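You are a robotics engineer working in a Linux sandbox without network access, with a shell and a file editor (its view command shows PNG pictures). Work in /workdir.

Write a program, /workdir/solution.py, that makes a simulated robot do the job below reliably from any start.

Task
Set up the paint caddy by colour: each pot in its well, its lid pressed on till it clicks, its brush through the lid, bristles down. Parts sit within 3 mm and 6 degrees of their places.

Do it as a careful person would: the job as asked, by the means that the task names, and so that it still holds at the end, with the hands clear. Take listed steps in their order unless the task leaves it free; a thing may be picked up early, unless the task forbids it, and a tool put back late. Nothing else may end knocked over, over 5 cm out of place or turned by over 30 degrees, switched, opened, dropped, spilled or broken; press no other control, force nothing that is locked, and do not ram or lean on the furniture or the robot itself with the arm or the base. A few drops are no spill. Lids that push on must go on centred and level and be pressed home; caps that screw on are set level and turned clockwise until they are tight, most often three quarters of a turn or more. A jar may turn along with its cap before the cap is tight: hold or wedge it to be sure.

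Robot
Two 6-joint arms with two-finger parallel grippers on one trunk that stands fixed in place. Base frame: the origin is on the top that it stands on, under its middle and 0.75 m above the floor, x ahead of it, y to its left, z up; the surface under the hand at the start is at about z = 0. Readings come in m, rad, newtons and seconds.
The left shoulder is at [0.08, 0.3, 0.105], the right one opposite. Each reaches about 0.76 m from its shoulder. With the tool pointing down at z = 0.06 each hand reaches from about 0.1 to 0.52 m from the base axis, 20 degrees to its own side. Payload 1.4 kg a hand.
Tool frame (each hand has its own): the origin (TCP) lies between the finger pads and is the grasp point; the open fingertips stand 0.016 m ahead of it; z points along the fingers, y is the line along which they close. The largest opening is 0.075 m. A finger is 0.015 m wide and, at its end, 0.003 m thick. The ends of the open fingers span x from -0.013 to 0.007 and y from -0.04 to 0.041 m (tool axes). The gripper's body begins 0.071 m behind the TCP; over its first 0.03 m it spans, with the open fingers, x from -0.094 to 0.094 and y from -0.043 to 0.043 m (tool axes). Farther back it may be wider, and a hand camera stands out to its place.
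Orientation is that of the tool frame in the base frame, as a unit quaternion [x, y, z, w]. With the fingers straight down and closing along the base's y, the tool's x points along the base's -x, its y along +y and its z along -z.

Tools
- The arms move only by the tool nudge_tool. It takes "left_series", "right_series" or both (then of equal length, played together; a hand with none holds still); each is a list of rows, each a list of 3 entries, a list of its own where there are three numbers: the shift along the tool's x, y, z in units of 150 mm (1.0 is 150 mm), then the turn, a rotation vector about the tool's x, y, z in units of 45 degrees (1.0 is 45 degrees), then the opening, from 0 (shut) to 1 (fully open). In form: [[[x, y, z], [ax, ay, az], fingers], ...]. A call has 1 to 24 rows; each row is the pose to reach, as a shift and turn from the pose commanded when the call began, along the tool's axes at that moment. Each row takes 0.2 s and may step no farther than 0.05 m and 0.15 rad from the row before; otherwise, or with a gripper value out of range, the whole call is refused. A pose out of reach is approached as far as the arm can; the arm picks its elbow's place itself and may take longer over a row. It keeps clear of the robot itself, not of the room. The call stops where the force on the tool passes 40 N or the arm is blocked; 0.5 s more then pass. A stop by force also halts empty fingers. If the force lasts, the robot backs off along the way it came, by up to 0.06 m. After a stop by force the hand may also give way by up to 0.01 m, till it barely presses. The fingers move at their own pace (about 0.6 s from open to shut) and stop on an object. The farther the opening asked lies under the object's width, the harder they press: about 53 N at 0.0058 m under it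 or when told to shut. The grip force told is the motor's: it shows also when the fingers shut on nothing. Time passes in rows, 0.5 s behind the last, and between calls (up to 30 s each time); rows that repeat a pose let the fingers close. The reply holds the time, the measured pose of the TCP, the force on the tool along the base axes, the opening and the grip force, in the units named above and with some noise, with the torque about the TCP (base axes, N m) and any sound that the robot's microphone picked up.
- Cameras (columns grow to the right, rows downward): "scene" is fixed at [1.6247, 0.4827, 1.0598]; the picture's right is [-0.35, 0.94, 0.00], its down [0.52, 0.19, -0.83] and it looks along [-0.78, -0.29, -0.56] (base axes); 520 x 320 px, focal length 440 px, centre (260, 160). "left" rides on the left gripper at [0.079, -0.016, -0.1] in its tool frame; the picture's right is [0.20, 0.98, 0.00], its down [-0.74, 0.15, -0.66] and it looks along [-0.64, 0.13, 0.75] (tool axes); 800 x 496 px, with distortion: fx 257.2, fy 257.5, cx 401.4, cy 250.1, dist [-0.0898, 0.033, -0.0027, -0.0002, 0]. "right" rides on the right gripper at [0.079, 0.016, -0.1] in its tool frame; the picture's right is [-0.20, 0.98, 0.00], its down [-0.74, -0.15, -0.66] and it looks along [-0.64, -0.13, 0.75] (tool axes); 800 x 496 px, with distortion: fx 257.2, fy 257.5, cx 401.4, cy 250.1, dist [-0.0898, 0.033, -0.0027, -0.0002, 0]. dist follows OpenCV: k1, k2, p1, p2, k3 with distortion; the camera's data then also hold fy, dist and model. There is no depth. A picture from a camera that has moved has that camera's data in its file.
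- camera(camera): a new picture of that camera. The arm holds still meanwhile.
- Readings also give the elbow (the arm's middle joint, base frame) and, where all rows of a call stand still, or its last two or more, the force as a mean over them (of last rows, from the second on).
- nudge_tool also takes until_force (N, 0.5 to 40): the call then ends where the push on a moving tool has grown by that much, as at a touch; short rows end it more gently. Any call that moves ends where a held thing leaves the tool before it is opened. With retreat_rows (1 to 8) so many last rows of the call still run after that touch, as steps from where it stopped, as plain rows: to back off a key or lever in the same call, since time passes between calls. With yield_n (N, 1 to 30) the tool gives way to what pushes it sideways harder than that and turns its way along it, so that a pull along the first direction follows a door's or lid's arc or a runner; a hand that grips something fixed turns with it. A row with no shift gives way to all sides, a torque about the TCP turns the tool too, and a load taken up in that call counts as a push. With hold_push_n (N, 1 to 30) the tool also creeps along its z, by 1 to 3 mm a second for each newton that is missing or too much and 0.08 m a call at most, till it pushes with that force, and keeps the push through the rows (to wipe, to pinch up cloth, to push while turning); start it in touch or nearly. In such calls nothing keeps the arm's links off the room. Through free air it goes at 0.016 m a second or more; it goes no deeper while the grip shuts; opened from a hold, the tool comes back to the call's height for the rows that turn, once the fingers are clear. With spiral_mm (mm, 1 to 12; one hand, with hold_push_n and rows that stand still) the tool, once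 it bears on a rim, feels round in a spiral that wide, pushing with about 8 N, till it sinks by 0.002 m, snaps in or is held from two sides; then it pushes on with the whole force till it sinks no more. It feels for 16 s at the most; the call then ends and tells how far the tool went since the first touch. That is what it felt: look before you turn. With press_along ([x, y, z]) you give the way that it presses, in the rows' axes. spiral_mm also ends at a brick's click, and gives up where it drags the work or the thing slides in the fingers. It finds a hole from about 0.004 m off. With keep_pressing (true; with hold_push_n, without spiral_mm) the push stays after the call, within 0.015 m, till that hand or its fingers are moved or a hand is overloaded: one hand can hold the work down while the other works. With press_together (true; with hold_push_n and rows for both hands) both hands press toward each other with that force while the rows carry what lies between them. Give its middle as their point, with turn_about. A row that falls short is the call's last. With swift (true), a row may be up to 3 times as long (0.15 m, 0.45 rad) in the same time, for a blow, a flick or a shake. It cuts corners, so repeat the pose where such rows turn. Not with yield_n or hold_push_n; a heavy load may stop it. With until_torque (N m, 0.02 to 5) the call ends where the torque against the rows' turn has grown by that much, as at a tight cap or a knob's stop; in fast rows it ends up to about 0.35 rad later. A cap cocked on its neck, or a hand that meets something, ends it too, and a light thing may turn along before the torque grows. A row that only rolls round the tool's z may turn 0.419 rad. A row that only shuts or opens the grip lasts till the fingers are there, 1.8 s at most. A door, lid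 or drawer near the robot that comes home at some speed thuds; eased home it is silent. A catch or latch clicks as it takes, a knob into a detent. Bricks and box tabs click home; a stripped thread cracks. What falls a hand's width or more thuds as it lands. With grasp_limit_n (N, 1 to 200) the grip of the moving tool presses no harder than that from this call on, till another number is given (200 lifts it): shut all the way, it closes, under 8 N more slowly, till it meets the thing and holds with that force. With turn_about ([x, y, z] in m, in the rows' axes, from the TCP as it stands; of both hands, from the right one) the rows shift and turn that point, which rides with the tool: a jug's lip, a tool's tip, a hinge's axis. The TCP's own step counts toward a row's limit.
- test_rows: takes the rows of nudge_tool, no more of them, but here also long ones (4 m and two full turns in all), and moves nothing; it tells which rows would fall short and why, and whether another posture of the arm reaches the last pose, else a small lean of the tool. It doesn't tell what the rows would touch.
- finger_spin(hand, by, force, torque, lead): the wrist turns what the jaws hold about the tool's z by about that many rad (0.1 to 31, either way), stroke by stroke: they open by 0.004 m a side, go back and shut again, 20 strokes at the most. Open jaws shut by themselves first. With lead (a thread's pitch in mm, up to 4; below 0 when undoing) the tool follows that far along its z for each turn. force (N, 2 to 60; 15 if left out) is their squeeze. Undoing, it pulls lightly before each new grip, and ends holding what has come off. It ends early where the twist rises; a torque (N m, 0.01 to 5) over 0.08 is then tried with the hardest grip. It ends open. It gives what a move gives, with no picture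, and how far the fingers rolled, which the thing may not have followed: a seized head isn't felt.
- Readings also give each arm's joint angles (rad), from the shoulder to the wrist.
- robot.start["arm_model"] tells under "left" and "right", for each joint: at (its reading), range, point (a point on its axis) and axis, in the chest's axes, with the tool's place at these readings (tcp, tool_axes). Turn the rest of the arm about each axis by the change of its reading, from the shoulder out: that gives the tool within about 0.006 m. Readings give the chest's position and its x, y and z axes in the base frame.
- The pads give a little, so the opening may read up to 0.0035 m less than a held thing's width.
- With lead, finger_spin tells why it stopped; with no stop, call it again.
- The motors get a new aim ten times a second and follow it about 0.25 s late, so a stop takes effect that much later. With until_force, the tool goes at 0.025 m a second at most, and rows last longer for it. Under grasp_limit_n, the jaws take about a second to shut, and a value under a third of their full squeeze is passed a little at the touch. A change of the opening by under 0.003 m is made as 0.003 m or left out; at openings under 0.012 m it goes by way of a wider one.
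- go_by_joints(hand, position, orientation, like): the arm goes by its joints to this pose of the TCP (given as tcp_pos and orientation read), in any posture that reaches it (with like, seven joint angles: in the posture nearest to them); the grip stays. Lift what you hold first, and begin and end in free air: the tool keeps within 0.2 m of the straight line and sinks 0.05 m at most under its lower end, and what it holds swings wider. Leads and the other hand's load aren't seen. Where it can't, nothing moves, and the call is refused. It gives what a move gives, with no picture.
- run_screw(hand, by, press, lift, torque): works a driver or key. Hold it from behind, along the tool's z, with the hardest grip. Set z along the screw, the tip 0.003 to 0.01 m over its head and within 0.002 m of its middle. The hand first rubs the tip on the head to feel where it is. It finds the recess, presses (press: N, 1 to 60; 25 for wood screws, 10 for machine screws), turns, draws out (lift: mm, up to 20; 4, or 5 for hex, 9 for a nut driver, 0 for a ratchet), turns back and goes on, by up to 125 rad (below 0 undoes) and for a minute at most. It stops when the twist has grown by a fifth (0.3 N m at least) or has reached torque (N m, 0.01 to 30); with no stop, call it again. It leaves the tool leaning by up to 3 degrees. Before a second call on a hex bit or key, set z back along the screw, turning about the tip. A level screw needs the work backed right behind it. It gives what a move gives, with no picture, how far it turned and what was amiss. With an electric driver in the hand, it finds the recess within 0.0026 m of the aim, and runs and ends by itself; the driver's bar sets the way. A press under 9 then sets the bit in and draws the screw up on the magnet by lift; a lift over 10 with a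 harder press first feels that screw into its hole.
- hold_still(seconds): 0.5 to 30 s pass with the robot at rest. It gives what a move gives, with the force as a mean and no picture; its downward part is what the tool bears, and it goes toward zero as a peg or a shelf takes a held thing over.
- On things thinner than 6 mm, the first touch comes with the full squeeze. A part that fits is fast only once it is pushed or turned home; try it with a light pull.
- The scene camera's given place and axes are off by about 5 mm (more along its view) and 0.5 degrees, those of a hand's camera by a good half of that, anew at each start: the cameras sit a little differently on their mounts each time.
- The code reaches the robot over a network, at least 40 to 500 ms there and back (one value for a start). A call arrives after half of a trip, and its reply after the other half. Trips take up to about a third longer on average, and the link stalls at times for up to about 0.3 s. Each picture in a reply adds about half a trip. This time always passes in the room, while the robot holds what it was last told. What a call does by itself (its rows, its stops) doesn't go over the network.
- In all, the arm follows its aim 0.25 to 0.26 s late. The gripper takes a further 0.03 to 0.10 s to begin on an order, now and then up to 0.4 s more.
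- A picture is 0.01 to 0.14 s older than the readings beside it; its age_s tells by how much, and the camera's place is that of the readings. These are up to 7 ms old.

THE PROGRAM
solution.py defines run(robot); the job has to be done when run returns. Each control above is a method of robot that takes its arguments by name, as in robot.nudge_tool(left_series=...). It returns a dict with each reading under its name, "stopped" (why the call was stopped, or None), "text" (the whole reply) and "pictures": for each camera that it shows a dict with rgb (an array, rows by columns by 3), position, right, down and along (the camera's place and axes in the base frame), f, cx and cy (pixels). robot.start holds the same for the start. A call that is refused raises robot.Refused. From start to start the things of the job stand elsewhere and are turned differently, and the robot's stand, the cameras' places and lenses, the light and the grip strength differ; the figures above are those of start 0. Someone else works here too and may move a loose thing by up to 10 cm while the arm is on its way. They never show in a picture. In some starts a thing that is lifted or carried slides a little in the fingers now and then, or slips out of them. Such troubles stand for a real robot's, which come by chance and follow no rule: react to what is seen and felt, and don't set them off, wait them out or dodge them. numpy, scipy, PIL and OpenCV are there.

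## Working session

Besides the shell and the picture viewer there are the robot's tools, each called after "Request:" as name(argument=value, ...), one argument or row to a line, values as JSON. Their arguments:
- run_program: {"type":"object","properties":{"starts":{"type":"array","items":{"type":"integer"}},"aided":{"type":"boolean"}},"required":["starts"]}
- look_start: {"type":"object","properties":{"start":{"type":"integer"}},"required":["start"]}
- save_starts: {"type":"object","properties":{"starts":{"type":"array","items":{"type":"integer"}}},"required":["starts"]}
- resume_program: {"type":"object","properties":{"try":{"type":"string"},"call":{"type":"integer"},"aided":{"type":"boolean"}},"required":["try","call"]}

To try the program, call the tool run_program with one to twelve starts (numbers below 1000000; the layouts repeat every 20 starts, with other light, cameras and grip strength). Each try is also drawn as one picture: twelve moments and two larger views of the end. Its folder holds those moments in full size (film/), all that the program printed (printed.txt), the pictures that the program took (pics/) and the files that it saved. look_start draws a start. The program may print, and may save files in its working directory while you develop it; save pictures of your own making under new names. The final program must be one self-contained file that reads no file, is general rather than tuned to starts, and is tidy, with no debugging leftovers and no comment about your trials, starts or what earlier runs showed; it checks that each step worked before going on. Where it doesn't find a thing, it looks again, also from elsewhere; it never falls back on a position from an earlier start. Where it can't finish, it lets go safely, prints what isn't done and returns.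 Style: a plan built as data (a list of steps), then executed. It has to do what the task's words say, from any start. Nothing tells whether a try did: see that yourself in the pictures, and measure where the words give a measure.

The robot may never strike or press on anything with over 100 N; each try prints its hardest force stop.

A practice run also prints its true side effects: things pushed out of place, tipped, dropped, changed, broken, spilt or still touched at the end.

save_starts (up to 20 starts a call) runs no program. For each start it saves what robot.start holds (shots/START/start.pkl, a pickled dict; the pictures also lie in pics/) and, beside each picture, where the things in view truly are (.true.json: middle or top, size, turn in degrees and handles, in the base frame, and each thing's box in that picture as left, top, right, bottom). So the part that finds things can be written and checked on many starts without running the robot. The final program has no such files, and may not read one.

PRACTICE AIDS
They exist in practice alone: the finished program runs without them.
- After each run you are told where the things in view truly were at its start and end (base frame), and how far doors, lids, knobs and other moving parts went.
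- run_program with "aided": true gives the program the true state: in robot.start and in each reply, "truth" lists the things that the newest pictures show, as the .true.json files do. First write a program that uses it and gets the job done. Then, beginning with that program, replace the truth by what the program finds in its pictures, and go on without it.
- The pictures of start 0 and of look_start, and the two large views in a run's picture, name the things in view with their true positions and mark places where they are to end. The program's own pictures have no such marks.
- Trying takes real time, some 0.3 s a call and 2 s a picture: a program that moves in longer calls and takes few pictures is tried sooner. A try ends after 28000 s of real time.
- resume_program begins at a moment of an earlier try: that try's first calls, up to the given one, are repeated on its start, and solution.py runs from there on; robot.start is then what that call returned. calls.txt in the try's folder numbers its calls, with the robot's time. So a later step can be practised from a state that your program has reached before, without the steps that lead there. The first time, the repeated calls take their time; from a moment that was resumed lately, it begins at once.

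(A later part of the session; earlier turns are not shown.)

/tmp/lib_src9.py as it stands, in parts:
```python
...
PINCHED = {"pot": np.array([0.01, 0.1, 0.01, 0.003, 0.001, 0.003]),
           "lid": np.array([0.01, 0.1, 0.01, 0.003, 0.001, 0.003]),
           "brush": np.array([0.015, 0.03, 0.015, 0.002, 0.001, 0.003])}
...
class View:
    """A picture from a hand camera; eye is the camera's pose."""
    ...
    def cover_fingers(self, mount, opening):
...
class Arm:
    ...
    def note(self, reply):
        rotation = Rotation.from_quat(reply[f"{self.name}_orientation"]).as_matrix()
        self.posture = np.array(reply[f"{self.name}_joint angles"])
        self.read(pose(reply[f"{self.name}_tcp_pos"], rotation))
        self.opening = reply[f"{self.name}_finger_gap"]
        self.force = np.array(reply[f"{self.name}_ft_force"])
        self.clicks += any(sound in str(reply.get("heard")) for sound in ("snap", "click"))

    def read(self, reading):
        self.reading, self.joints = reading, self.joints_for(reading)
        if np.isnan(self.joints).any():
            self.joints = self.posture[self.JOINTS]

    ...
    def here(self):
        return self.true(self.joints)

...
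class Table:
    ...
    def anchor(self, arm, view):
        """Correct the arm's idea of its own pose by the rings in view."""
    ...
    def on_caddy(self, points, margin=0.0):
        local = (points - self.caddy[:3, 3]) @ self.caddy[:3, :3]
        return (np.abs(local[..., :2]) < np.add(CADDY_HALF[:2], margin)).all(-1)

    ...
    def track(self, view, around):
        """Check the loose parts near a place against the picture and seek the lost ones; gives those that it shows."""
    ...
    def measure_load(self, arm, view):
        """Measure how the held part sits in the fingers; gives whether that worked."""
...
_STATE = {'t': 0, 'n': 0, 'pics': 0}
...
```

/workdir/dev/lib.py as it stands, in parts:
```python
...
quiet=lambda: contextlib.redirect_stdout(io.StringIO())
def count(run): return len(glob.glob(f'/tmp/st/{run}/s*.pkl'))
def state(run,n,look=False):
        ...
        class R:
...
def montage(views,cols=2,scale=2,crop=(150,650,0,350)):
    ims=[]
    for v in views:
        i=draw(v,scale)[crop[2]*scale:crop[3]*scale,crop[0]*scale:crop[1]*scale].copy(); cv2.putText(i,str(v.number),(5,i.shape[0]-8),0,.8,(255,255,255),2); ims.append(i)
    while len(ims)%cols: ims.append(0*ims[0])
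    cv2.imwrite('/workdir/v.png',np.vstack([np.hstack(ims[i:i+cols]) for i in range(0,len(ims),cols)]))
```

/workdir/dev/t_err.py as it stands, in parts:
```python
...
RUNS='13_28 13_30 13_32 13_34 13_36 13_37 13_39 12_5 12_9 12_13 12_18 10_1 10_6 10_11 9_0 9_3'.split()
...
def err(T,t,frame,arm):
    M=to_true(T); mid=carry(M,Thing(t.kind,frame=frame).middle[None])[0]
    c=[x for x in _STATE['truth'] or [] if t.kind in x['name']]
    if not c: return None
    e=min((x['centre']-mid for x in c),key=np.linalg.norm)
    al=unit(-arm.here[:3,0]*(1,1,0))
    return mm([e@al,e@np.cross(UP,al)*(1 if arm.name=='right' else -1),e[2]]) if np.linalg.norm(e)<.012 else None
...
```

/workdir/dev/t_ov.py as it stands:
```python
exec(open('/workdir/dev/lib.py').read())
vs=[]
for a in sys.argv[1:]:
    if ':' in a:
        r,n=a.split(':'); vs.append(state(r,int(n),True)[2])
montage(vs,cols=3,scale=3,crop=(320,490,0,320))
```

```bash
cd /workdir; export OMP_NUM_THREADS=1; time python3 dev/t_err.py brush show | awk '{print}' | sort -k1,1 -s | tail -150
```

```text
12_5 80 seated brush [ 1.7 -0.1  0. ] 1.00
12_5 81 seated brush [ 1.1 -0.6  0. ] 1.00
12_9 51 held brush [-0.5 -0.2  2.2] 0.00
12_9 52 seated brush [ 0.1 -0.5  0.1] 1.00
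12_9 54 held brush [-1.9  1.   2.2] 0.00
12_9 55 seated brush [2. 1. 0.] 1.00
12_9 57 held brush [3.  2.9 0.1] 0.00
12_9 58 seated brush [0.1 1.9 0.1] 1.00
12_9 60 held brush [-0.2  0.4  1.7] 0.00
12_9 61 seated brush [ 1.2 -0.3  0.1] 1.00
12_9 63 held brush [-0.1  1.3  3.1] 0.00
12_9 64 seated brush [1.3 0.  0. ] 1.00
12_9 66 held brush [ 1.5  0.4 -0.1] 0.00
12_9 67 held brush [ 4.3 -0.4 -4.2] 0.00
12_9 68 seated brush [-0.5 -0.5  0.2] 1.00
12_9 69 seated brush [-0.3 -0.   0.2] 1.00
12_9 70 held brush [ 1.4  0.1 -0.8] 0.00
12_9 71 held brush [ 5.9 -0.9 -6. ] 0.00
12_9 72 seated brush [ 1.9 -0.4  0. ] 1.00
13_28 52 held brush [ 0.5 -0.1  1.2] 0.00
13_28 53 seated brush [ 0.  -0.6  0.1] 1.00
13_28 55 held brush [0.1 0.3 1.5] 0.00
13_28 56 seated brush [1.4 0.  0.1] 1.00
13_28 58 held brush [-0.4  0.1  1.6] 0.00
13_28 59 seated brush [ 1.1 -1.   0. ] 0.92
13_28 61 held brush [0.3 0.2 1.3] 0.00
13_28 62 seated brush [-0.4  0.3  0.1] 1.00
13_28 64 held brush [-0.9  0.8  3.4] 0.00
13_28 65 seated brush [1.7 0.2 0.1] 1.00
13_28 67 held brush [0.8 0.9 1. ] 0.00
13_28 68 seated brush [ 0.3  0.3 -0. ] 1.00
13_30 53 held brush [0.3 1.4 1.1] 0.00
13_30 54 seated brush [0.1 0.1 0.1] 1.00
13_30 56 held brush [-2.   1.6  2.4] 0.00
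13_30 57 seated brush [2.  0.5 0.1] 1.00
13_30 59 held brush [-0.5 -0.   2. ] 0.00
13_30 60 seated brush [-0.2  0.4  0.1] 1.00
13_30 63 held brush [-5.8  1.3  2.3] 0.00
13_30 72 held brush [-1.8  1.7  4. ] 0.00
13_30 73 seated brush [1.8 0.7 0.1] 1.00
13_30 75 held brush [1.3 1.3 0.1] 0.00
13_30 76 seated brush [ 1.6  0.7 -0. ] 1.00
13_32 53 held brush [-1.6  0.8  3.1] 0.00
13_32 54 seated brush [0.2 0.1 0.1] 1.00
13_32 56 held brush [-1.5  1.8  3.2] 0.00
13_32 57 seated brush [0.9 0.6 0.1] 1.00
13_32 59 held brush [0.  0.1 2.2] 0.00
13_32 60 seated brush [ 0.  -0.9  0.1] 0.97
13_32 62 held brush [0.3 0.6 1.3] 0.00
13_32 63 seated brush [ 1.1 -0.1  0. ] 1.00
13_32 65 held brush [-1.8  0.6  3. ] 0.00
13_32 66 seated brush [0.3 0.6 0.3] 0.95
13_32 67 seated brush [0.4 0.5 0.3] 1.00
13_32 68 held brush [0.6 1.5 1.5] 0.00
13_32 69 seated brush [2.4 0.3 0.1] 0.98
13_32 71 held brush [1.2 0.9 0.2] 0.00
13_32 72 seated brush [1.4 0.1 0.1] 1.00
13_34 53 held brush [-1.4  1.1  1.7] 0.00
13_34 54 seated brush [-0.1 -0.4  0.1] 1.00
13_34 56 held brush [-2.7  1.4  3.4] 0.00
13_34 57 seated brush [0.1 0.  0.2] 1.00
13_34 58 seated brush [-0.1  0.3  0.2] 0.97
13_34 59 held brush [0.9 0.6 0.1] 0.00
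13_34 60 seated brush [2.2 0.3 0.1] 0.97
13_34 62 held brush [-1.7  4.1  2. ] 0.00
13_34 63 seated brush [0.2 1.1 0.2] 0.97
13_34 64 seated brush [-0.4  1.2  0.1] 0.95
13_34 65 held brush [0.3 1.2 1.5] 0.00
13_34 66 seated brush [1.8 0.3 0. ] 1.00
13_34 68 held brush [-0.5  1.4  2.5] 0.00
13_34 69 seated brush [0.5 1.1 0. ] 1.00
13_34 71 held brush [-1.   2.   2.2] 0.00
13_34 72 seated brush [ 1.8 -0.1  0.1] 0.98
13_34 74 held brush [ 0.7  1.  -0.2] 0.00
13_34 75 seated brush [2.1 0.5 0. ] 1.00
13_36 51 held brush [-1.5  0.8  2. ] 0.00
13_36 52 seated brush [-0.5  0.1  0.1] 1.00
13_36 54 held brush [-2.5  1.4  3.7] 0.00
13_36 55 seated brush [ 1.8 -1.2  0. ] 1.00
13_36 57 held brush [1.2 2.7 0.3] 0.00
13_36 58 seated brush [1.6 0.4 0. ] 0.98
13_36 60 held brush [-0.1  0.4  1. ] 0.00
13_36 61 seated brush [0.5 0.4 0.1] 1.00
13_36 63 held brush [-0.2  1.1  2.5] 0.00
13_36 64 seated brush [1.7 0.3 0.1] 1.00
13_36 66 held brush [-0.1  0.6  1.7] 0.00
13_36 67 held brush [-4.6  1.6  7.1] 0.00
13_36 69 seated brush [ 2.1 -0.2  0. ] 1.00
13_37 53 held brush [0.1 0.9 1.3] 0.00
13_37 54 seated brush [-0.3  0.3  0.1] 1.00
13_37 56 held brush [-1.3  0.8  2.7] 0.00
13_37 57 seated brush [ 0.3 -0.2  0.1] 1.00
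13_37 59 held brush [ 0.3 -0.6  1.4] 0.00
13_37 60 seated brush [ 0.7 -1.2  0.2] 0.97
13_37 62 held brush [-0.1  0.4  1.2] 0.00
13_37 63 seated brush [ 0.3 -0.1  0. ] 1.00
13_37 65 held brush [-1.1  1.4  3.3] 0.00
13_37 66 seated brush [ 1.2 -0.1  0. ] 0.98
13_37 68 held brush [1.9 0.6 0.2] 0.00
13_37 69 seated brush [0.2 0.4 0. ] 1.00
13_37 70 seated brush [0.1 0.5 0. ] 1.00
13_37 71 held brush [1.8 0.7 0.1] 0.00
13_37 72 seated brush [0.4 0.3 0. ] 1.00
13_39 54 held brush [-0.4  0.4  1.7] 0.00
13_39 55 seated brush [-0.4  0.5  0.1] 1.00
13_39 56 seated brush [-0.4  0.3  0.1] 0.97
13_39 57 held brush [-0.9 -0.1  1.3] 0.00
13_39 58 seated brush [ 1.  -0.6 -0. ] 0.98
13_39 60 held brush [-1.4  0.9  2.4] 0.00
13_39 61 seated brush [ 1.3  0.1 -0. ] 1.00
13_39 63 held brush [ 0.4 -0.5  0.5] 0.00
13_39 64 seated brush [-1.1 -0.8  0.1] 0.89
13_39 66 held brush [0.  0.4 1.4] 0.00
13_39 67 seated brush [ 1.3 -0.   0.1] 1.00
13_39 69 held brush [-0.2  0.6  2.3] 0.00
13_39 70 seated brush [ 1.8 -0.5  0. ] 1.00
13_39 72 held brush [ 0.7  0.4 -0. ] 0.00
13_39 73 seated brush [ 2.  -0.1  0. ] 1.00
9_0 54 held brush [0.4 0.8 1.3] 0.00
9_0 55 seated brush [0.4 0.1 0.1] 1.00
9_0 57 held brush [-0.7  1.1  2.2] 0.00
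9_0 58 seated brush [2.8 1.1 0.1] 0.95
9_0 60 held brush [-1.  -0.   1.6] 0.00
9_0 61 seated brush [ 0.9 -1.5  0.1] 1.00
9_0 63 held brush [-0.5  0.9  2.2] 0.00
9_0 64 seated brush [1.4 0.5 0. ] 1.00
9_0 66 held brush [-1.   1.8  3.3] 0.00
9_0 67 seated brush [0.9 0.1 0.1] 1.00
9_0 69 held brush [ 1.3  1.1 -0.3] 0.00
9_0 70 seated brush [-1.3  1.7  0.1] 1.00
9_3 59 held brush [-2.4 -0.   2. ] 0.00
9_3 60 seated brush [-1.7 -0.5  0.1] 1.00
9_3 61 seated brush [-2.4 -0.3  0. ] 1.00
9_3 63 seated brush [-1.8 -0.1  0.1] 1.00
9_3 64 held brush [-0.7  0.   2. ] 0.00
9_3 65 seated brush [ 0.5 -1.2  0.1] 1.00
9_3 67 held brush [-1.5  0.5  1.7] 0.00
9_3 68 seated brush [-0.9 -0.3  0. ] 1.00
9_3 70 held brush [-0.9  3.   1.7] 0.00
9_3 71 seated brush [0.9 0.6 0. ] 1.00
9_3 73 held brush [-1.2  0.5  1.4] 0.00
9_3 74 seated brush [-1.4  0.1  0.1] 1.00
9_3 75 seated brush [-1.3  0.2  0.1] 1.00
9_3 76 held brush [-0.8  0.6  1.6] 0.00
9_3 77 seated brush [-0.7  0.1  0.1] 1.00
9_3 79 held brush [-1.8  1.5  1.9] 0.00
9_3 80 seated brush [-0.1 -0.  -0. ] 1.00
9_3 82 held brush [ 1.1  1.1 -0.6] 0.00
9_3 83 seated brush [-0.4  0.5  0. ] 1.00
9_3 84 seated brush [-0.8  0.2 -0. ] 1.00
real	2m17.179s
user	2m15.493s
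sys	0m2.122s
```

View /workdir/start0/pics/000_scene.png

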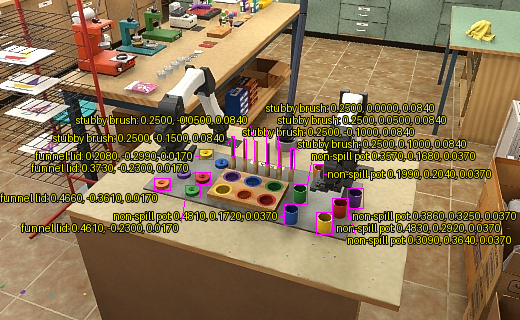

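View /workdir/runs/013_start28/film.png

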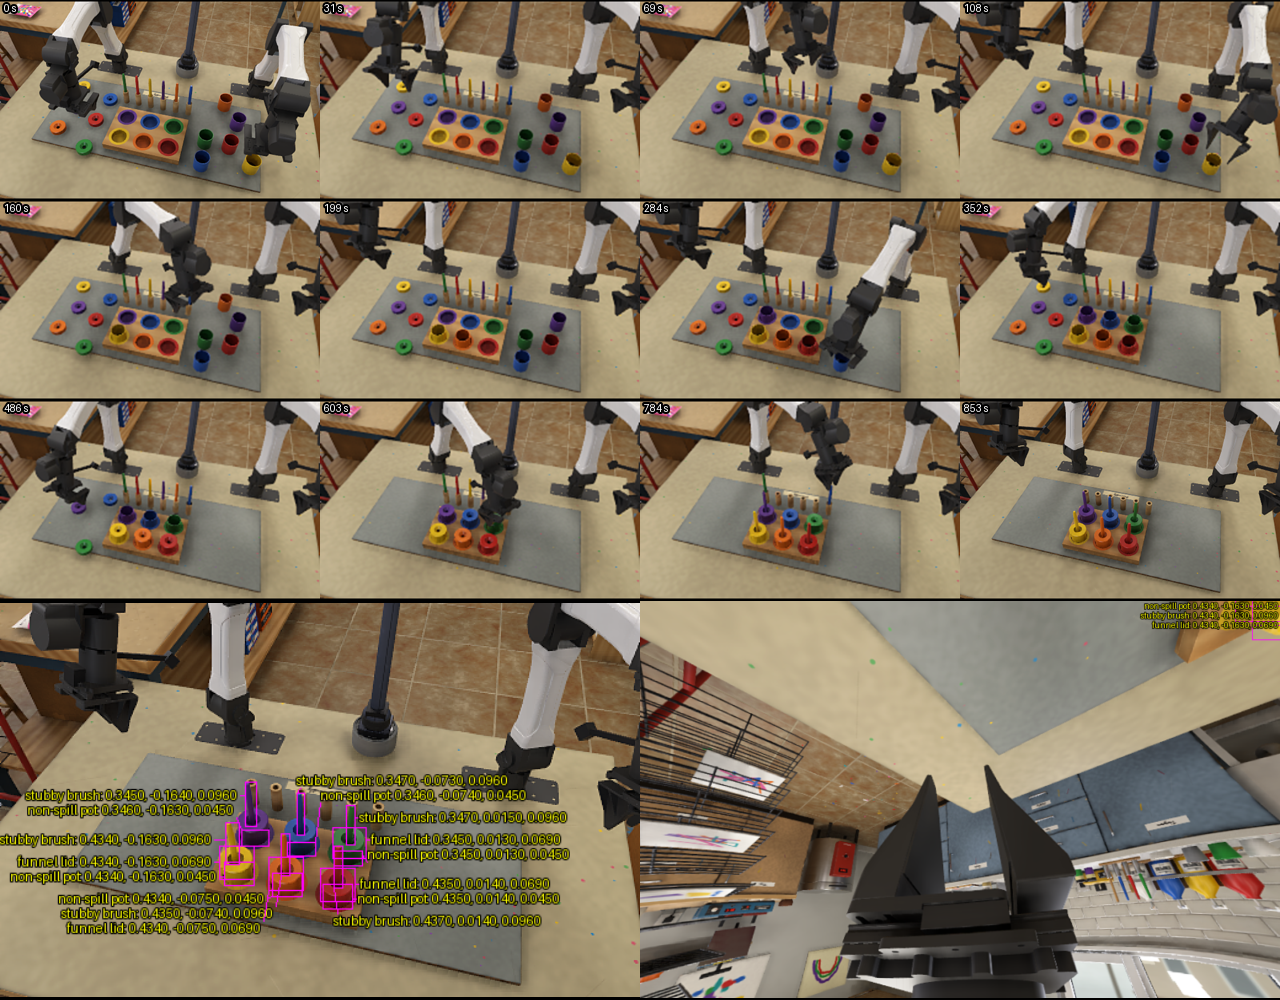

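```bash
cd /workdir; export OMP_NUM_THREADS=1; cat > dev/t_held.py <<'EOF'
exec(open('/workdir/dev/t_err.py').read().split("if __name__")[0])
S=[]
for run in RUNS:
    prev=False
    for n in range(11,count(run)+1):
        job,arm,eye,last,tr=pickle.load(open(f'/tmp/st/{run}/s{n:03d}.pkl','rb'))
        h=bool(job.surveyed and arm.held and arm.held.kind=='brush')
        if h and not prev and job.table.on_caddy(arm.here[:3,3]): S.append((run,n))
        prev=h
pickle.dump(S,open('/tmp/held.pkl','wb')); print(len(S))
EOF
python3 dev/t_held.py
cat > dev/t_held2.py <<'EOF'
exec(open('/workdir/dev/t_err.py').read().split("if __name__")[0])
S=pickle.load(open('/tmp/held.pkl','rb')); R={}
P0=PINCHED['brush'].copy()
for run,n in S:
    job,arm,v=state(run,n); T=job.table; v.cover_fingers(arm.mount,arm.opening+.002)
    ih=arm.in_hand.copy(); t=arm.held; here0=arm.here.copy(); H={'prior':ih}
    for name,p in dict(loose=P0,tight=[.015,.01,.015,.001,.001,.001],vtight=[.015,.005,.015,.0005,.001,.0003]).items():
        PINCHED['brush']=np.array(p); arm.in_hand=ih
        with quiet(): T.measure_load(arm,v)
        H[name]=arm.in_hand
    with quiet(): ok=T.anchor(arm,v)
    for k,h in H.items():
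        for a,f in (('raw',here0),('anch',arm.here)):
            e=err(T,t,f@h,arm)
            if e is not None: R.setdefault((k,a),[]).append(e)
for k,a in R.items():
    a=np.array(a); m=np.median(a,0); print(k,len(a),'mean',a.mean(0),'sd',a.std(0),'mad',1.48*np.median(abs(a-m),0),'max %.1f'%np.hypot(a[:,0],a[:,1]).max(),'corr fz %.2f'%np.corrcoef(a[:,0],a[:,2])[0,1])
EOF
python3 dev/t_held2.py
```

```text
117
('prior', 'raw') 117 mean [-0.9  1.9  1.6] sd [1.7 1.2 1.4] mad [1.5 1.2 1.4] max 10.8 corr fz -0.19
('prior', 'anch') 117 mean [-0.9  0.7  1.4] sd [1.7 0.8 1.3] mad [1.4 0.6 1.4] max 10.7 corr fz -0.26
('loose', 'raw') 117 mean [-0.2  2.   1.7] sd [1.2 1.2 1.1] mad [1.2 1.2 1.1] max 6.4 corr fz -0.65
('loose', 'anch') 117 mean [-0.2  0.9  1.4] sd [1.2 0.8 1.1] mad [1.2 0.7 1. ] max 5.9 corr fz -0.76
('tight', 'raw') 117 mean [-0.4  2.   1.9] sd [1.4 1.2 1.2] mad [1.4 1.2 1.3] max 8.4 corr fz -0.56
('tight', 'anch') 117 mean [-0.4  0.9  1.7] sd [1.4 0.8 1.2] mad [1.3 0.7 1.1] max 8.0 corr fz -0.64
('vtight', 'raw') 117 mean [-0.4  2.   1.8] sd [1.5 1.2 1.3] mad [1.4 1.2 1.3] max 10.4 corr fz -0.39
('vtight', 'anch') 117 mean [-0.4  0.9  1.5] sd [1.6 0.8 1.3] mad [1.3 0.7 1.4] max 10.1 corr fz -0.47
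```

```bash
cd /workdir; export OMP_NUM_THREADS=1; cat > dev/t_held3.py <<'EOF'
exec(open('/workdir/dev/t_err.py').read().split("if __name__")[0])
S=pickle.load(open('/tmp/held.pkl','rb')); R={}
logs={}
for run,n in S:
    if not run.startswith(('13','12')): continue
    if run not in logs: logs[run]=pickle.load(open(glob.glob("/workdir/runs/%03d_start%s"%(int(run.split("_")[0]),run.split("_")[1]))[0]+'/log.pkl','rb'))[1]
    log=logs[run]; cams=[i for i,l in enumerate(log) if l[0]=='camera']
    j2,a2,_,_,_=pickle.load(open(f'/tmp/st/{run}/s{n:03d}.pkl','rb'))
    job,arm,v=state(run,n-1,True); T=job.table; t=a2.held
    i0,i1=cams[n-2],cams[n-1]
    g=[i for i in range(i0+1,i1) if log[i][2].get(arm.name+'_finger_gap',1)<.012]
    if not g: continue
    row=[]
    for i in (g[0]-1,g[0],g[0]+1,i1-1):
        r=log[i][2]; arm.note(r); _STATE['truth']=r['truth']
        e=err(T,t,arm.here@a2.in_hand,arm); row.append(e if e is not None else np.full(3,np.nan))
    R.setdefault(arm.name,[]).append(row)
for k,a in R.items():
    a=np.array(a); print(k,len(a))
    for i,nm in enumerate(['before grip','gripped','lifted','hover']): print('  %-12s'%nm,np.nanmean(a[:,i],0),np.nanstd(a[:,i],0))
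EOF
python3 dev/t_held3.py
```

```text
right 64
  before grip  [-0.5  0.3  0.6] [1.  0.6 0.5]
  gripped      [-0.5  0.2  0.8] [1.1 0.9 0.7]
  lifted       [-0.3  0.3  1.2] [1.1 1.  0.7]
  hover        [-0.7  1.2  1.8] [1.3 1.6 1.3]
left 13
  before grip  [-0.2  0.5  0.5] [3.7 0.9 0.8]
  gripped      [-0.2  0.3  0.6] [3.7 1.  0.8]
  lifted       [-0.   0.7  1.2] [3.6 1.3 1.1]
  hover        [0.3 1.1 0.9] [3.3 0.9 2.2]
```

```bash
cd /workdir; export OMP_NUM_THREADS=1; python3 dev/t_ov.py 12_9:66 13_36:66 13_30:63 13_35:34 13_35:33 13_30:72; grep -n "p3[345] " runs/013_start35/printed.txt | cut -c1-330 | tail -32
```

```text
283:[210 p34 336s]    sink 15.9 [-0.4 -0.5 14.7] [ 0.6 -5.6  4.8] [1.9 1.  0.9]
284:[211 p34 337s]    sink 13.8 [ 0.1 -1.  14.6] [ 1.3 -7.5  2.8] [1.3 0.9 0.9]
285:[212 p34 338s]    sink 13.8 [ 0.   0.3 14.1] [ 0.4 -7.7  6.6] [1.1 0.6 0.8]
286:[213 p34 339s]    sink 10.1 [ 0.3  0.  11.6] [ 0.8 -9.6  6.5] [0.9 0.2 0. ]
287:[214 p34 340s]    sink 7.6 [-0.5 -0.5  6.4] [ 1.2 -9.5  4.6] [1.7 0.4 0.5]
288:[215 p34 341s]    sink 2.4 [0.6 0.2 5.3] [  3.6 -13.5   7.1] [ 1.1 -0.9  1.4]
289:[216 p34 342s]    sink 1.3 [1.1 0.7 1.6] [  4.5 -19.2   6.8] [0.6 0.  0.6]
290:[217 p34 342s]    sink 0.0 [2.7 1.  0.6] [  6.1 -25.4   5. ] [ 2.7 -0.1  1.8]
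291:[217 p34 342s] left 0.6 yellow lid 
292:[217 p34 342s] gap 55.1
293:[218 p34 345s] press 15 [ 2.8  0.1 -5.8] ax[-1.4  0. ] [ 0.2 -0.3 10.9] 0
294:[219 p34 346s] press 20 [ 3.2  1.9 -9.6] ax[-1.4 -0.2] [-2.2 -0.7 19.4] 0
295:[220 p34 348s] press 25 [  1.4   0.8 -16.2] ax[-0.8 -0.1] [-3.2 -1.7 24.5] 0
296:[221 p34 349s] REPLY nudge_tool None ['heard: snap']
297:[221 p34 349s] press 29 [  0.8   2.1 -18. ] ax[-0.8 -0.5] [-3.1 -2.3 31.1] 1
298:[223 p34 355s] REPLY nudge_tool None ["right hand out of reach, approached as far as the arm can: row 1 (row 1: the arm can't take that pose from this posture; short by 0.0 m and 0.052 rad)"]
301:[224 p34 356s] TROUBLE None
302:[225 p34 357s] choose yellow lid [ 431.9 -162.    53.3] ax[-2.4 -1.5] right cost 11.3 tilt 15.0 yaw 30.0  [ 426.8 -164.8   60.7]
303:[225 p34 357s] go right 2 [[421.0, -166.0, 122.0], [429.0, -164.0, 116.0]]
304:[227 p35 360s] sight right <154 s1.00 c0.40> off [ 0.3  1.3  6.  -0.9  0.6 -0.5]
305:[227 p35 360s] check yellow lid [-0.3  0.  -0.1] ax[-0. -0.] <46 s1.00 c0.66>
306:[227 p35 360s] MOVED yellow lid [ 431.5 -162.2   61.4] -> [ 426.8 -165.8   60.6] ax[-0. -0.]
307:[227 p35 360s] pick yellow lid [ 426.8 -165.8   60.6] ax[-0. -0.] change [-26.8  42.2  -0.   -4.2  -3.2   7.5] hand off [ 25.1 -57.9 -14.6   4.5   2.3  35.6]
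308:[228 p35 362s]    turn [-0.6 -0.5 30.5] [ 1.6  2.6 -1.9] [-4.2 -1.2 -1.8]
309:[229 p35 363s]    sink 23.0 [-0.6 -0.4 24.7] [ 1.   4.8 -2.3] [ 0.7 -0.6  0.9]
310:[230 p35 364s]    sink 19.8 [-0.3 -1.3 19.4] [ 0.8  6.8 -4.1] [-1.9  0.1  0.4]
311:[231 p35 365s]    sink 7.4 [0.1 0.  6.1] [ 3.   5.3 -2.1] [1.8 0.2 1.8]
312:[232 p35 366s]    sink 0.0 [-0.   0.5 -0.7] [0.9 2.4 3.9] [3.2 1.2 1.2]
313:[233 p35 367s] gap 55.8
314:[234 p35 369s] gap 55.8
315:[234 p35 369s] go right 2 [[424.0, -166.0, 158.0], [425.0, -165.0, 138.0]]
316:[235 p35 371s] gap 55.8
```

View /workdir/v.png

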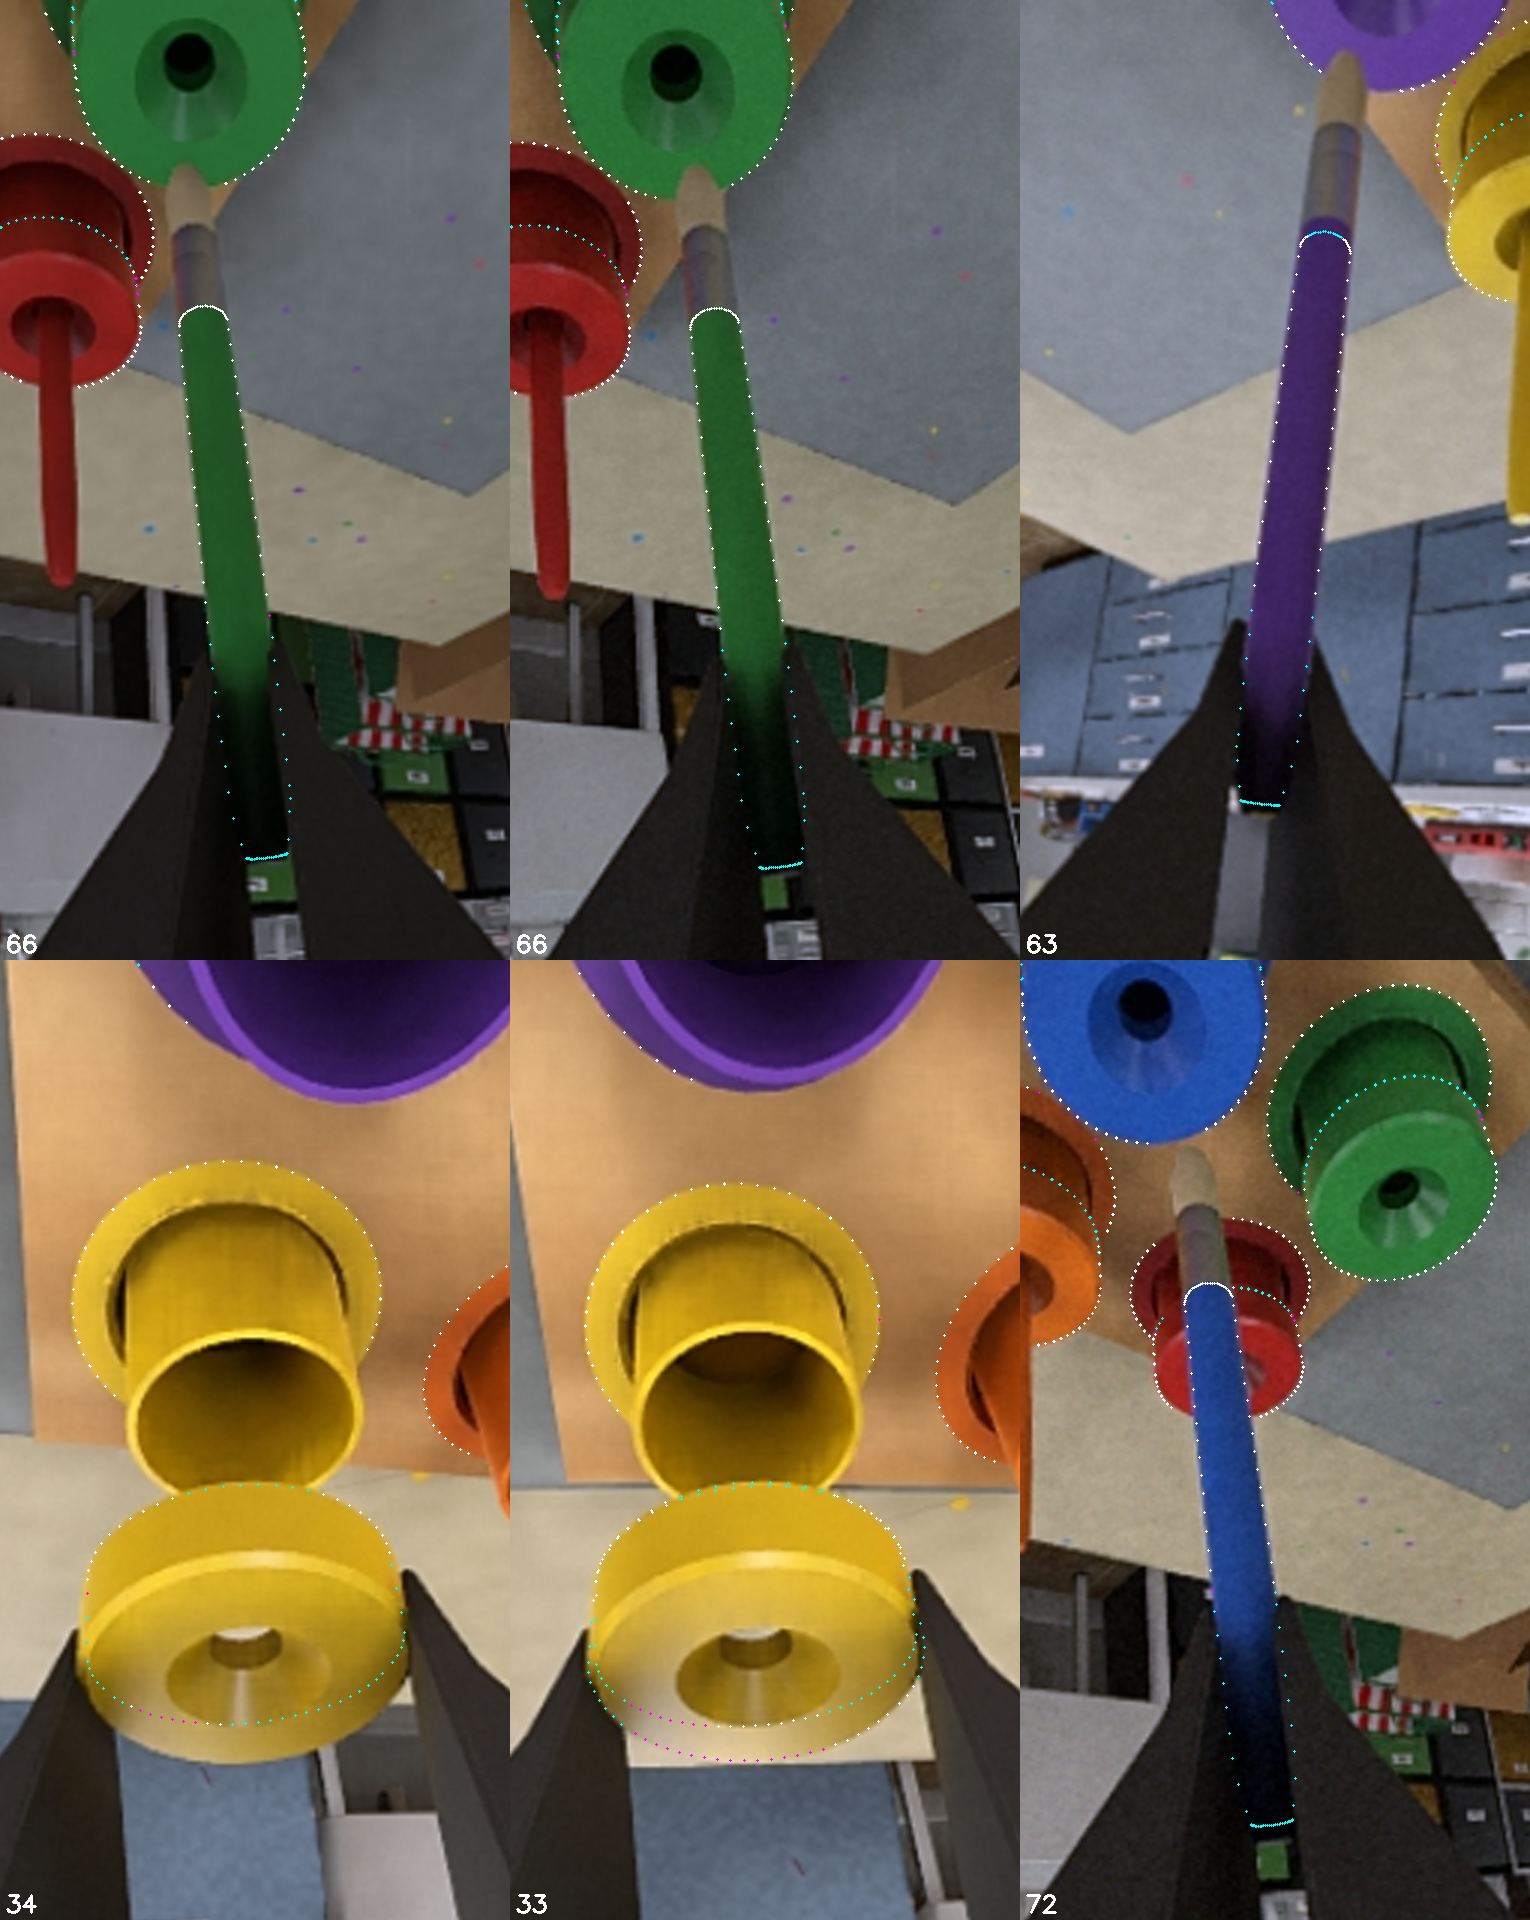

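```bash
cd /workdir; export OMP_NUM_THREADS=1; cat > /tmp/t1.py <<'EOF'
exec(open('/workdir/dev/t_err.py').read().split("if __name__")[0])
_e=View.edges
def edges(s,p,n,c,w):
    r=_e(s,p,n,c,w); k=p[:,1]<95
    print(w,len(p)); print(np.c_[p[k],r[0][k],r[1][k],r[2][k]].T); return r
job,arm,v=state('13_30',63); v.cover_fingers(arm.mount,arm.opening+.002)
View.edges=edges
job.table.measure_load(arm,v)
print(v.labels[60:85,420:436])
EOF
python3 /tmp/t1.py; grep -n "p6[123] " runs/013_start30/printed.txt | grep -v sink| cut -c1-200
```

```text
10 116
[[426.5 426.1 425.6 425.1 424.5 423.9 423.2 422.5 421.7 420.9 420.1 419.3 418.4 417.6 416.8 416.  415.3 414.6 413.9 413.3 412.8 412.3 411.9 411.5 411.3]
 [ 94.8  94.3  93.8  93.2  92.8  92.4  92.   91.6  91.4  91.1  91.   90.9  90.8  90.9  91.   91.1  91.3  91.6  91.9  92.3  92.7  93.1  93.6  94.1  94.7]
 [  3.    3.7   5.1   6.9  10.   -8.   -8.   -8.   -8.8  -9.   -9.1  -9.2  -9.2  -9.2  -9.2  -9.3  -9.2   7.8   5.4   3.6   3.1   2.1   1.3   0.9   0.7]
 [  1.    1.    1.    1.    1.    0.    0.    0.    0.    0.    0.    0.    0.    0.    0.    0.    0.    1.    1.    1.    1.    1.    1.    1.    1. ]
 [  0.    0.    0.    0.    0.    0.    0.    0.    0.    0.    0.    0.    0.    0.    0.    0.    0.    0.    0.    0.    0.    1.    1.    1.    1. ]]
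5 116
[[428.5 428.6 428.5 428.3 428.1 427.8 427.4 426.9 426.4 425.8 425.2 424.5 423.7 422.9 422.1 421.3 420.5 419.6 418.8 418.  417.2 416.4 415.7 415.  414.4 413.9 413.4 412.9 412.6 412.3 412.1 411.6]
 [ 93.2  92.6  92.   91.4  90.8  90.2  89.6  89.   88.5  88.1  87.6  87.2  86.9  86.6  86.4  86.3  86.2  86.1  86.2  86.3  86.4  86.6  86.9  87.3  87.6  88.1  88.5  89.1  89.6  90.2  90.7  94.1]
 [  0.5   0.5   0.6   1.    1.5   2.3   3.1   4.3   5.   -5.   -5.   -5.   -3.   -3.   -3.   -4.5  -4.7  -4.2  -4.1  -4.2  -4.3  -4.5  -4.6  -4.8   5.    3.4   2.5   2.    1.6   1.4   1.1   0.9]
 [  1.    1.    1.    1.    1.    1.    1.    1.    1.    0.    0.    0.    0.    0.    0.    0.    0.    0.    0.    0.    0.    0.    0.    0.    1.    1.    1.    1.    1.    1.    1.    1. ]
 [  1.    1.    1.    1.    0.    0.    0.    0.    0.    0.    0.    0.    0.    0.    0.    0.    0.    0.    0.    0.    0.    0.    0.    0.    0.    0.    0.    0.    1.    1.    1.    1. ]]
3 116
[[428.9 428.9 428.8 428.7 428.4 428.1 427.7 427.3 426.7 426.1 425.5 424.8 424.  423.3 422.5 421.6 420.8 419.9 419.1 418.3 417.5 416.7 416.  415.3 414.7 414.1 413.6 413.2 412.8 412.6 412.4 428.6
  411.9]
 [ 89.6  89.   88.3  87.7  87.1  86.5  85.9  85.4  84.9  84.4  83.9  83.6  83.2  82.9  82.7  82.6  82.5  82.5  82.5  82.6  82.7  83.   83.3  83.6  84.   84.4  84.9  85.4  86.   86.5  87.1  92.5
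   90.5]
 [  0.8   0.8   0.9   1.3   1.6   2.2   3.    3.   -1.1  -1.   -1.   -2.7  -3.   -1.   -1.   -1.   -1.   -1.5  -1.1  -1.4  -1.7  -1.   -1.1  -1.5  -2.8   3.    2.4   1.7   1.1   0.8   0.7   0.5
    0.9]
 [  1.    1.    1.    1.    1.    1.    1.    1.    0.    0.    0.    0.    0.    0.    0.    0.    0.    0.    0.    0.    0.    0.    0.    0.    0.    1.    1.    1.    1.    1.    1.    1.
    1. ]
 [  1.    1.    1.    1.    1.    0.    0.    0.    0.    0.    0.    0.    0.    0.    0.    0.    0.    0.    0.    0.    0.    0.    0.    0.    0.    0.    0.    1.    1.    1.    1.    1.
    1. ]]
3 116
[[429.3 429.3 429.3 429.1 428.9 428.6 428.2 427.7 427.2 426.6 425.9 425.2 424.5 423.7 422.9 422.  421.2 420.3 419.5 418.7 417.9 417.1 416.4 415.7 415.1 414.5 414.  413.6 413.2 412.9 412.7 429.
  412.2 411.4]
 [ 86.8  86.2  85.6  84.9  84.3  83.7  83.1  82.6  82.   81.6  81.1  80.7  80.4  80.1  79.9  79.7  79.6  79.6  79.6  79.7  79.9  80.1  80.4  80.8  81.2  81.6  82.1  82.6  83.1  83.7  84.3  89.8
   87.8  93.6]
 [  0.5   0.6   0.7   1.    1.3   1.7   2.4   3.    3.   -2.   -2.5  -2.6  -2.8  -3.   -3.   -1.4  -1.3  -1.2  -1.2  -1.3  -1.   -1.9  -2.1  -2.3   3.    3.    2.4   1.8   1.4   1.1   0.9   0.2
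    0.8   0.6]
 [  1.    1.    1.    1.    1.    1.    1.    1.    1.    0.    0.    0.    0.    0.    0.    0.    0.    0.    0.    0.    0.    0.    0.    0.    1.    1.    1.    1.    1.    1.    1.    1.
    1.    1. ]
 [  1.    1.    1.    1.    1.    1.    0.    0.    0.    0.    0.    0.    0.    0.    0.    0.    0.    0.    0.    0.    0.    0.    0.    0.    0.    0.    0.    0.    1.    1.    1.    1.
    1.    1. ]]
[0 p63 0s] load purple brush <52 s1.00 c0.45> swell 0.34 slip [ 13.3  32.5 -11.7   5.4   0.8   1.3]
[[6 6 6 6 6 6 6 6 5 5 6 6 6 6 6 6]
 [6 6 6 6 6 6 6 6 5 5 6 6 6 6 6 6]
 [6 6 6 6 6 6 6 6 5 6 6 6 6 6 6 6]
 [6 6 6 6 6 6 6 6 5 6 6 6 6 6 6 6]
 [6 6 6 6 6 6 6 6 5 6 6 6 6 6 6 6]
 [6 6 6 6 6 6 6 5 5 6 6 6 6 6 6 6]
 [6 6 6 6 6 6 6 5 5 6 6 6 6 6 6 6]
 [6 6 6 6 6 6 6 5 5 6 6 6 6 6 6 6]
 [6 6 6 6 6 6 6 5 5 6 6 6 6 6 6 6]
 [6 6 6 6 6 6 6 6 5 6 6 6 6 6 6 6]
 [6 6 6 6 6 6 6 6 5 6 6 6 6 6 6 6]
 [6 6 6 6 6 6 5 5 5 6 6 6 6 6 6 6]
 [5 5 5 5 5 5 5 5 5 6 6 6 6 6 6 6]
 [5 5 5 5 5 5 5 5 5 6 6 6 6 6 6 6]
 [5 5 5 5 5 5 5 5 5 6 6 6 6 6 6 6]
 [5 5 5 5 5 5 5 5 5 5 6 6 6 6 6 6]
 [5 5 5 5 5 5 5 5 5 5 5 6 6 6 6 6]
 [5 5 5 5 5 5 5 5 5 5 5 6 6 6 6 6]
 [5 5 5 5 5 5 5 5 5 5 5 6 6 6 6 6]
 [5 5 5 5 5 5 5 5 5 5 5 6 6 6 6 6]
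 [5 5 5 5 5 5 5 5 5 5 5 6 6 6 6 6]
 [5 5 5 5 5 5 5 5 5 5 5 6 6 6 6 6]
 [5 5 5 5 5 5 5 5 5 5 5 6 6 6 6 6]
 [5 5 5 5 5 5 5 5 5 5 5 6 6 6 6 6]
 [5 5 5 5 5 5 5 5 5 5 5 6 6 6 6 6]]
623:[472 p61 748s] sight left <174 s0.94 c0.48> off [-6.3  5.4 -0.1  0.5  0.5  1.3]
624:[472 p61 748s] MOVED purple brush [239.5  47.1  83.6] -> [249.8  36.   10.8] ax[ 0. -0.]
625:[472 p61 748s] pick purple brush [249.8  36.   10.8] ax[ 0. -0.] change [  0.5   0.   -0.   10.2 -11.1   2.2] hand off [  4.8  12.3  -7.  -11.4  12.1  62.3]
628:[472 p61 748s] TROUBLE None
629:[473 p61 750s] choose purple brush [249.8  36.   10.8] ax[ 0. -0.] left cost 5.7 tilt 40.0 yaw -53.0  [330.9 -68.3  21. ]
630:[473 p61 750s] go left 2 [[236.0, 56.0, 213.0], [246.0, 41.0, 205.0]]
631:[475 p62 752s] sight left <163 s0.95 c0.45> off [-4.3  6.9  1.4  1.1  0.4  0.9]
632:[475 p62 752s] pick purple brush [247.5  38.6  10.3] ax[-0. -0.] change [-0.  -0.1 -0.  -2.3  2.5 -0.5] hand off [ 8.6 17.9 -7.5 -0.8 -2.2 64. ]
633:[476 p62 754s]    turn [ 0.5 -0.6 58.3] [ 1.6 -5.5 -0.4] [1.1 0.6 1.1]
641:[484 p62 763s] gap 9.2
642:[485 p62 765s] gap 9.2
643:[485 p62 765s] go left 2 [[245.0, 45.0, 215.0], [327.0, -63.0, 248.0]]
644:[486 p62 768s] gap 9.2
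645:[487 p63 768s] load purple brush <57 s0.86 c0.57> swell 0.31 slip [ 13.7  42.5 -12.3   5.4   0.7   0.5]
646:[487 p63 768s] sight left <34 s0.92 c0.10> off [-3.2  4.8  0.8  1.2  2.1  0.5]
647:[487 p63 768s] hover purple brush [-8.8  4.  95.5] ax[ 2.2 -0.6] TRUE mid [334. -58. 193.] tilt 1 mine-true [-8.9 -7.1 -1.5]
648:[488 p63 769s]    glide [-2.7  0.3 76.2] [11.5 18.1 -2.9] [ 2.9 -2.5  3.3]
649:[489 p63 770s]    turn [-0.5  0.8 69.9] [-0.7  1.   0.7] [ 2.9 -3.4  3. ]
661:[500 p63 782s] left 1.0 purple brush 
662:[500 p63 782s] gap 9.2
```

```bash
cd /workdir; export OMP_NUM_THREADS=1; cat > dev/t_ov2.py <<'EOF'
"""t_ov2.py RUN:N ...: look + track overlays"""
exec(open('/workdir/dev/lib.py').read())
vs=[]
for a in sys.argv[1:]:
    if ':' in a:
        r,n=a.split(':'); job,arm,v=state(r,int(n),True); v.drawn=[]
        job.table.track(v,arm.here[:3,3]); vs.append(v)
montage(vs,cols=2,scale=3,crop=(260,560,0,260))
EOF
python3 dev/t_ov2.py 13_30:61 13_30:62 13_28:51 13_28:57
```

```text
[0 p61 0s] MOVED purple brush [239.5  47.1  83.6] -> [249.8  35.6  10.8] ax[ 0. -0.]
```

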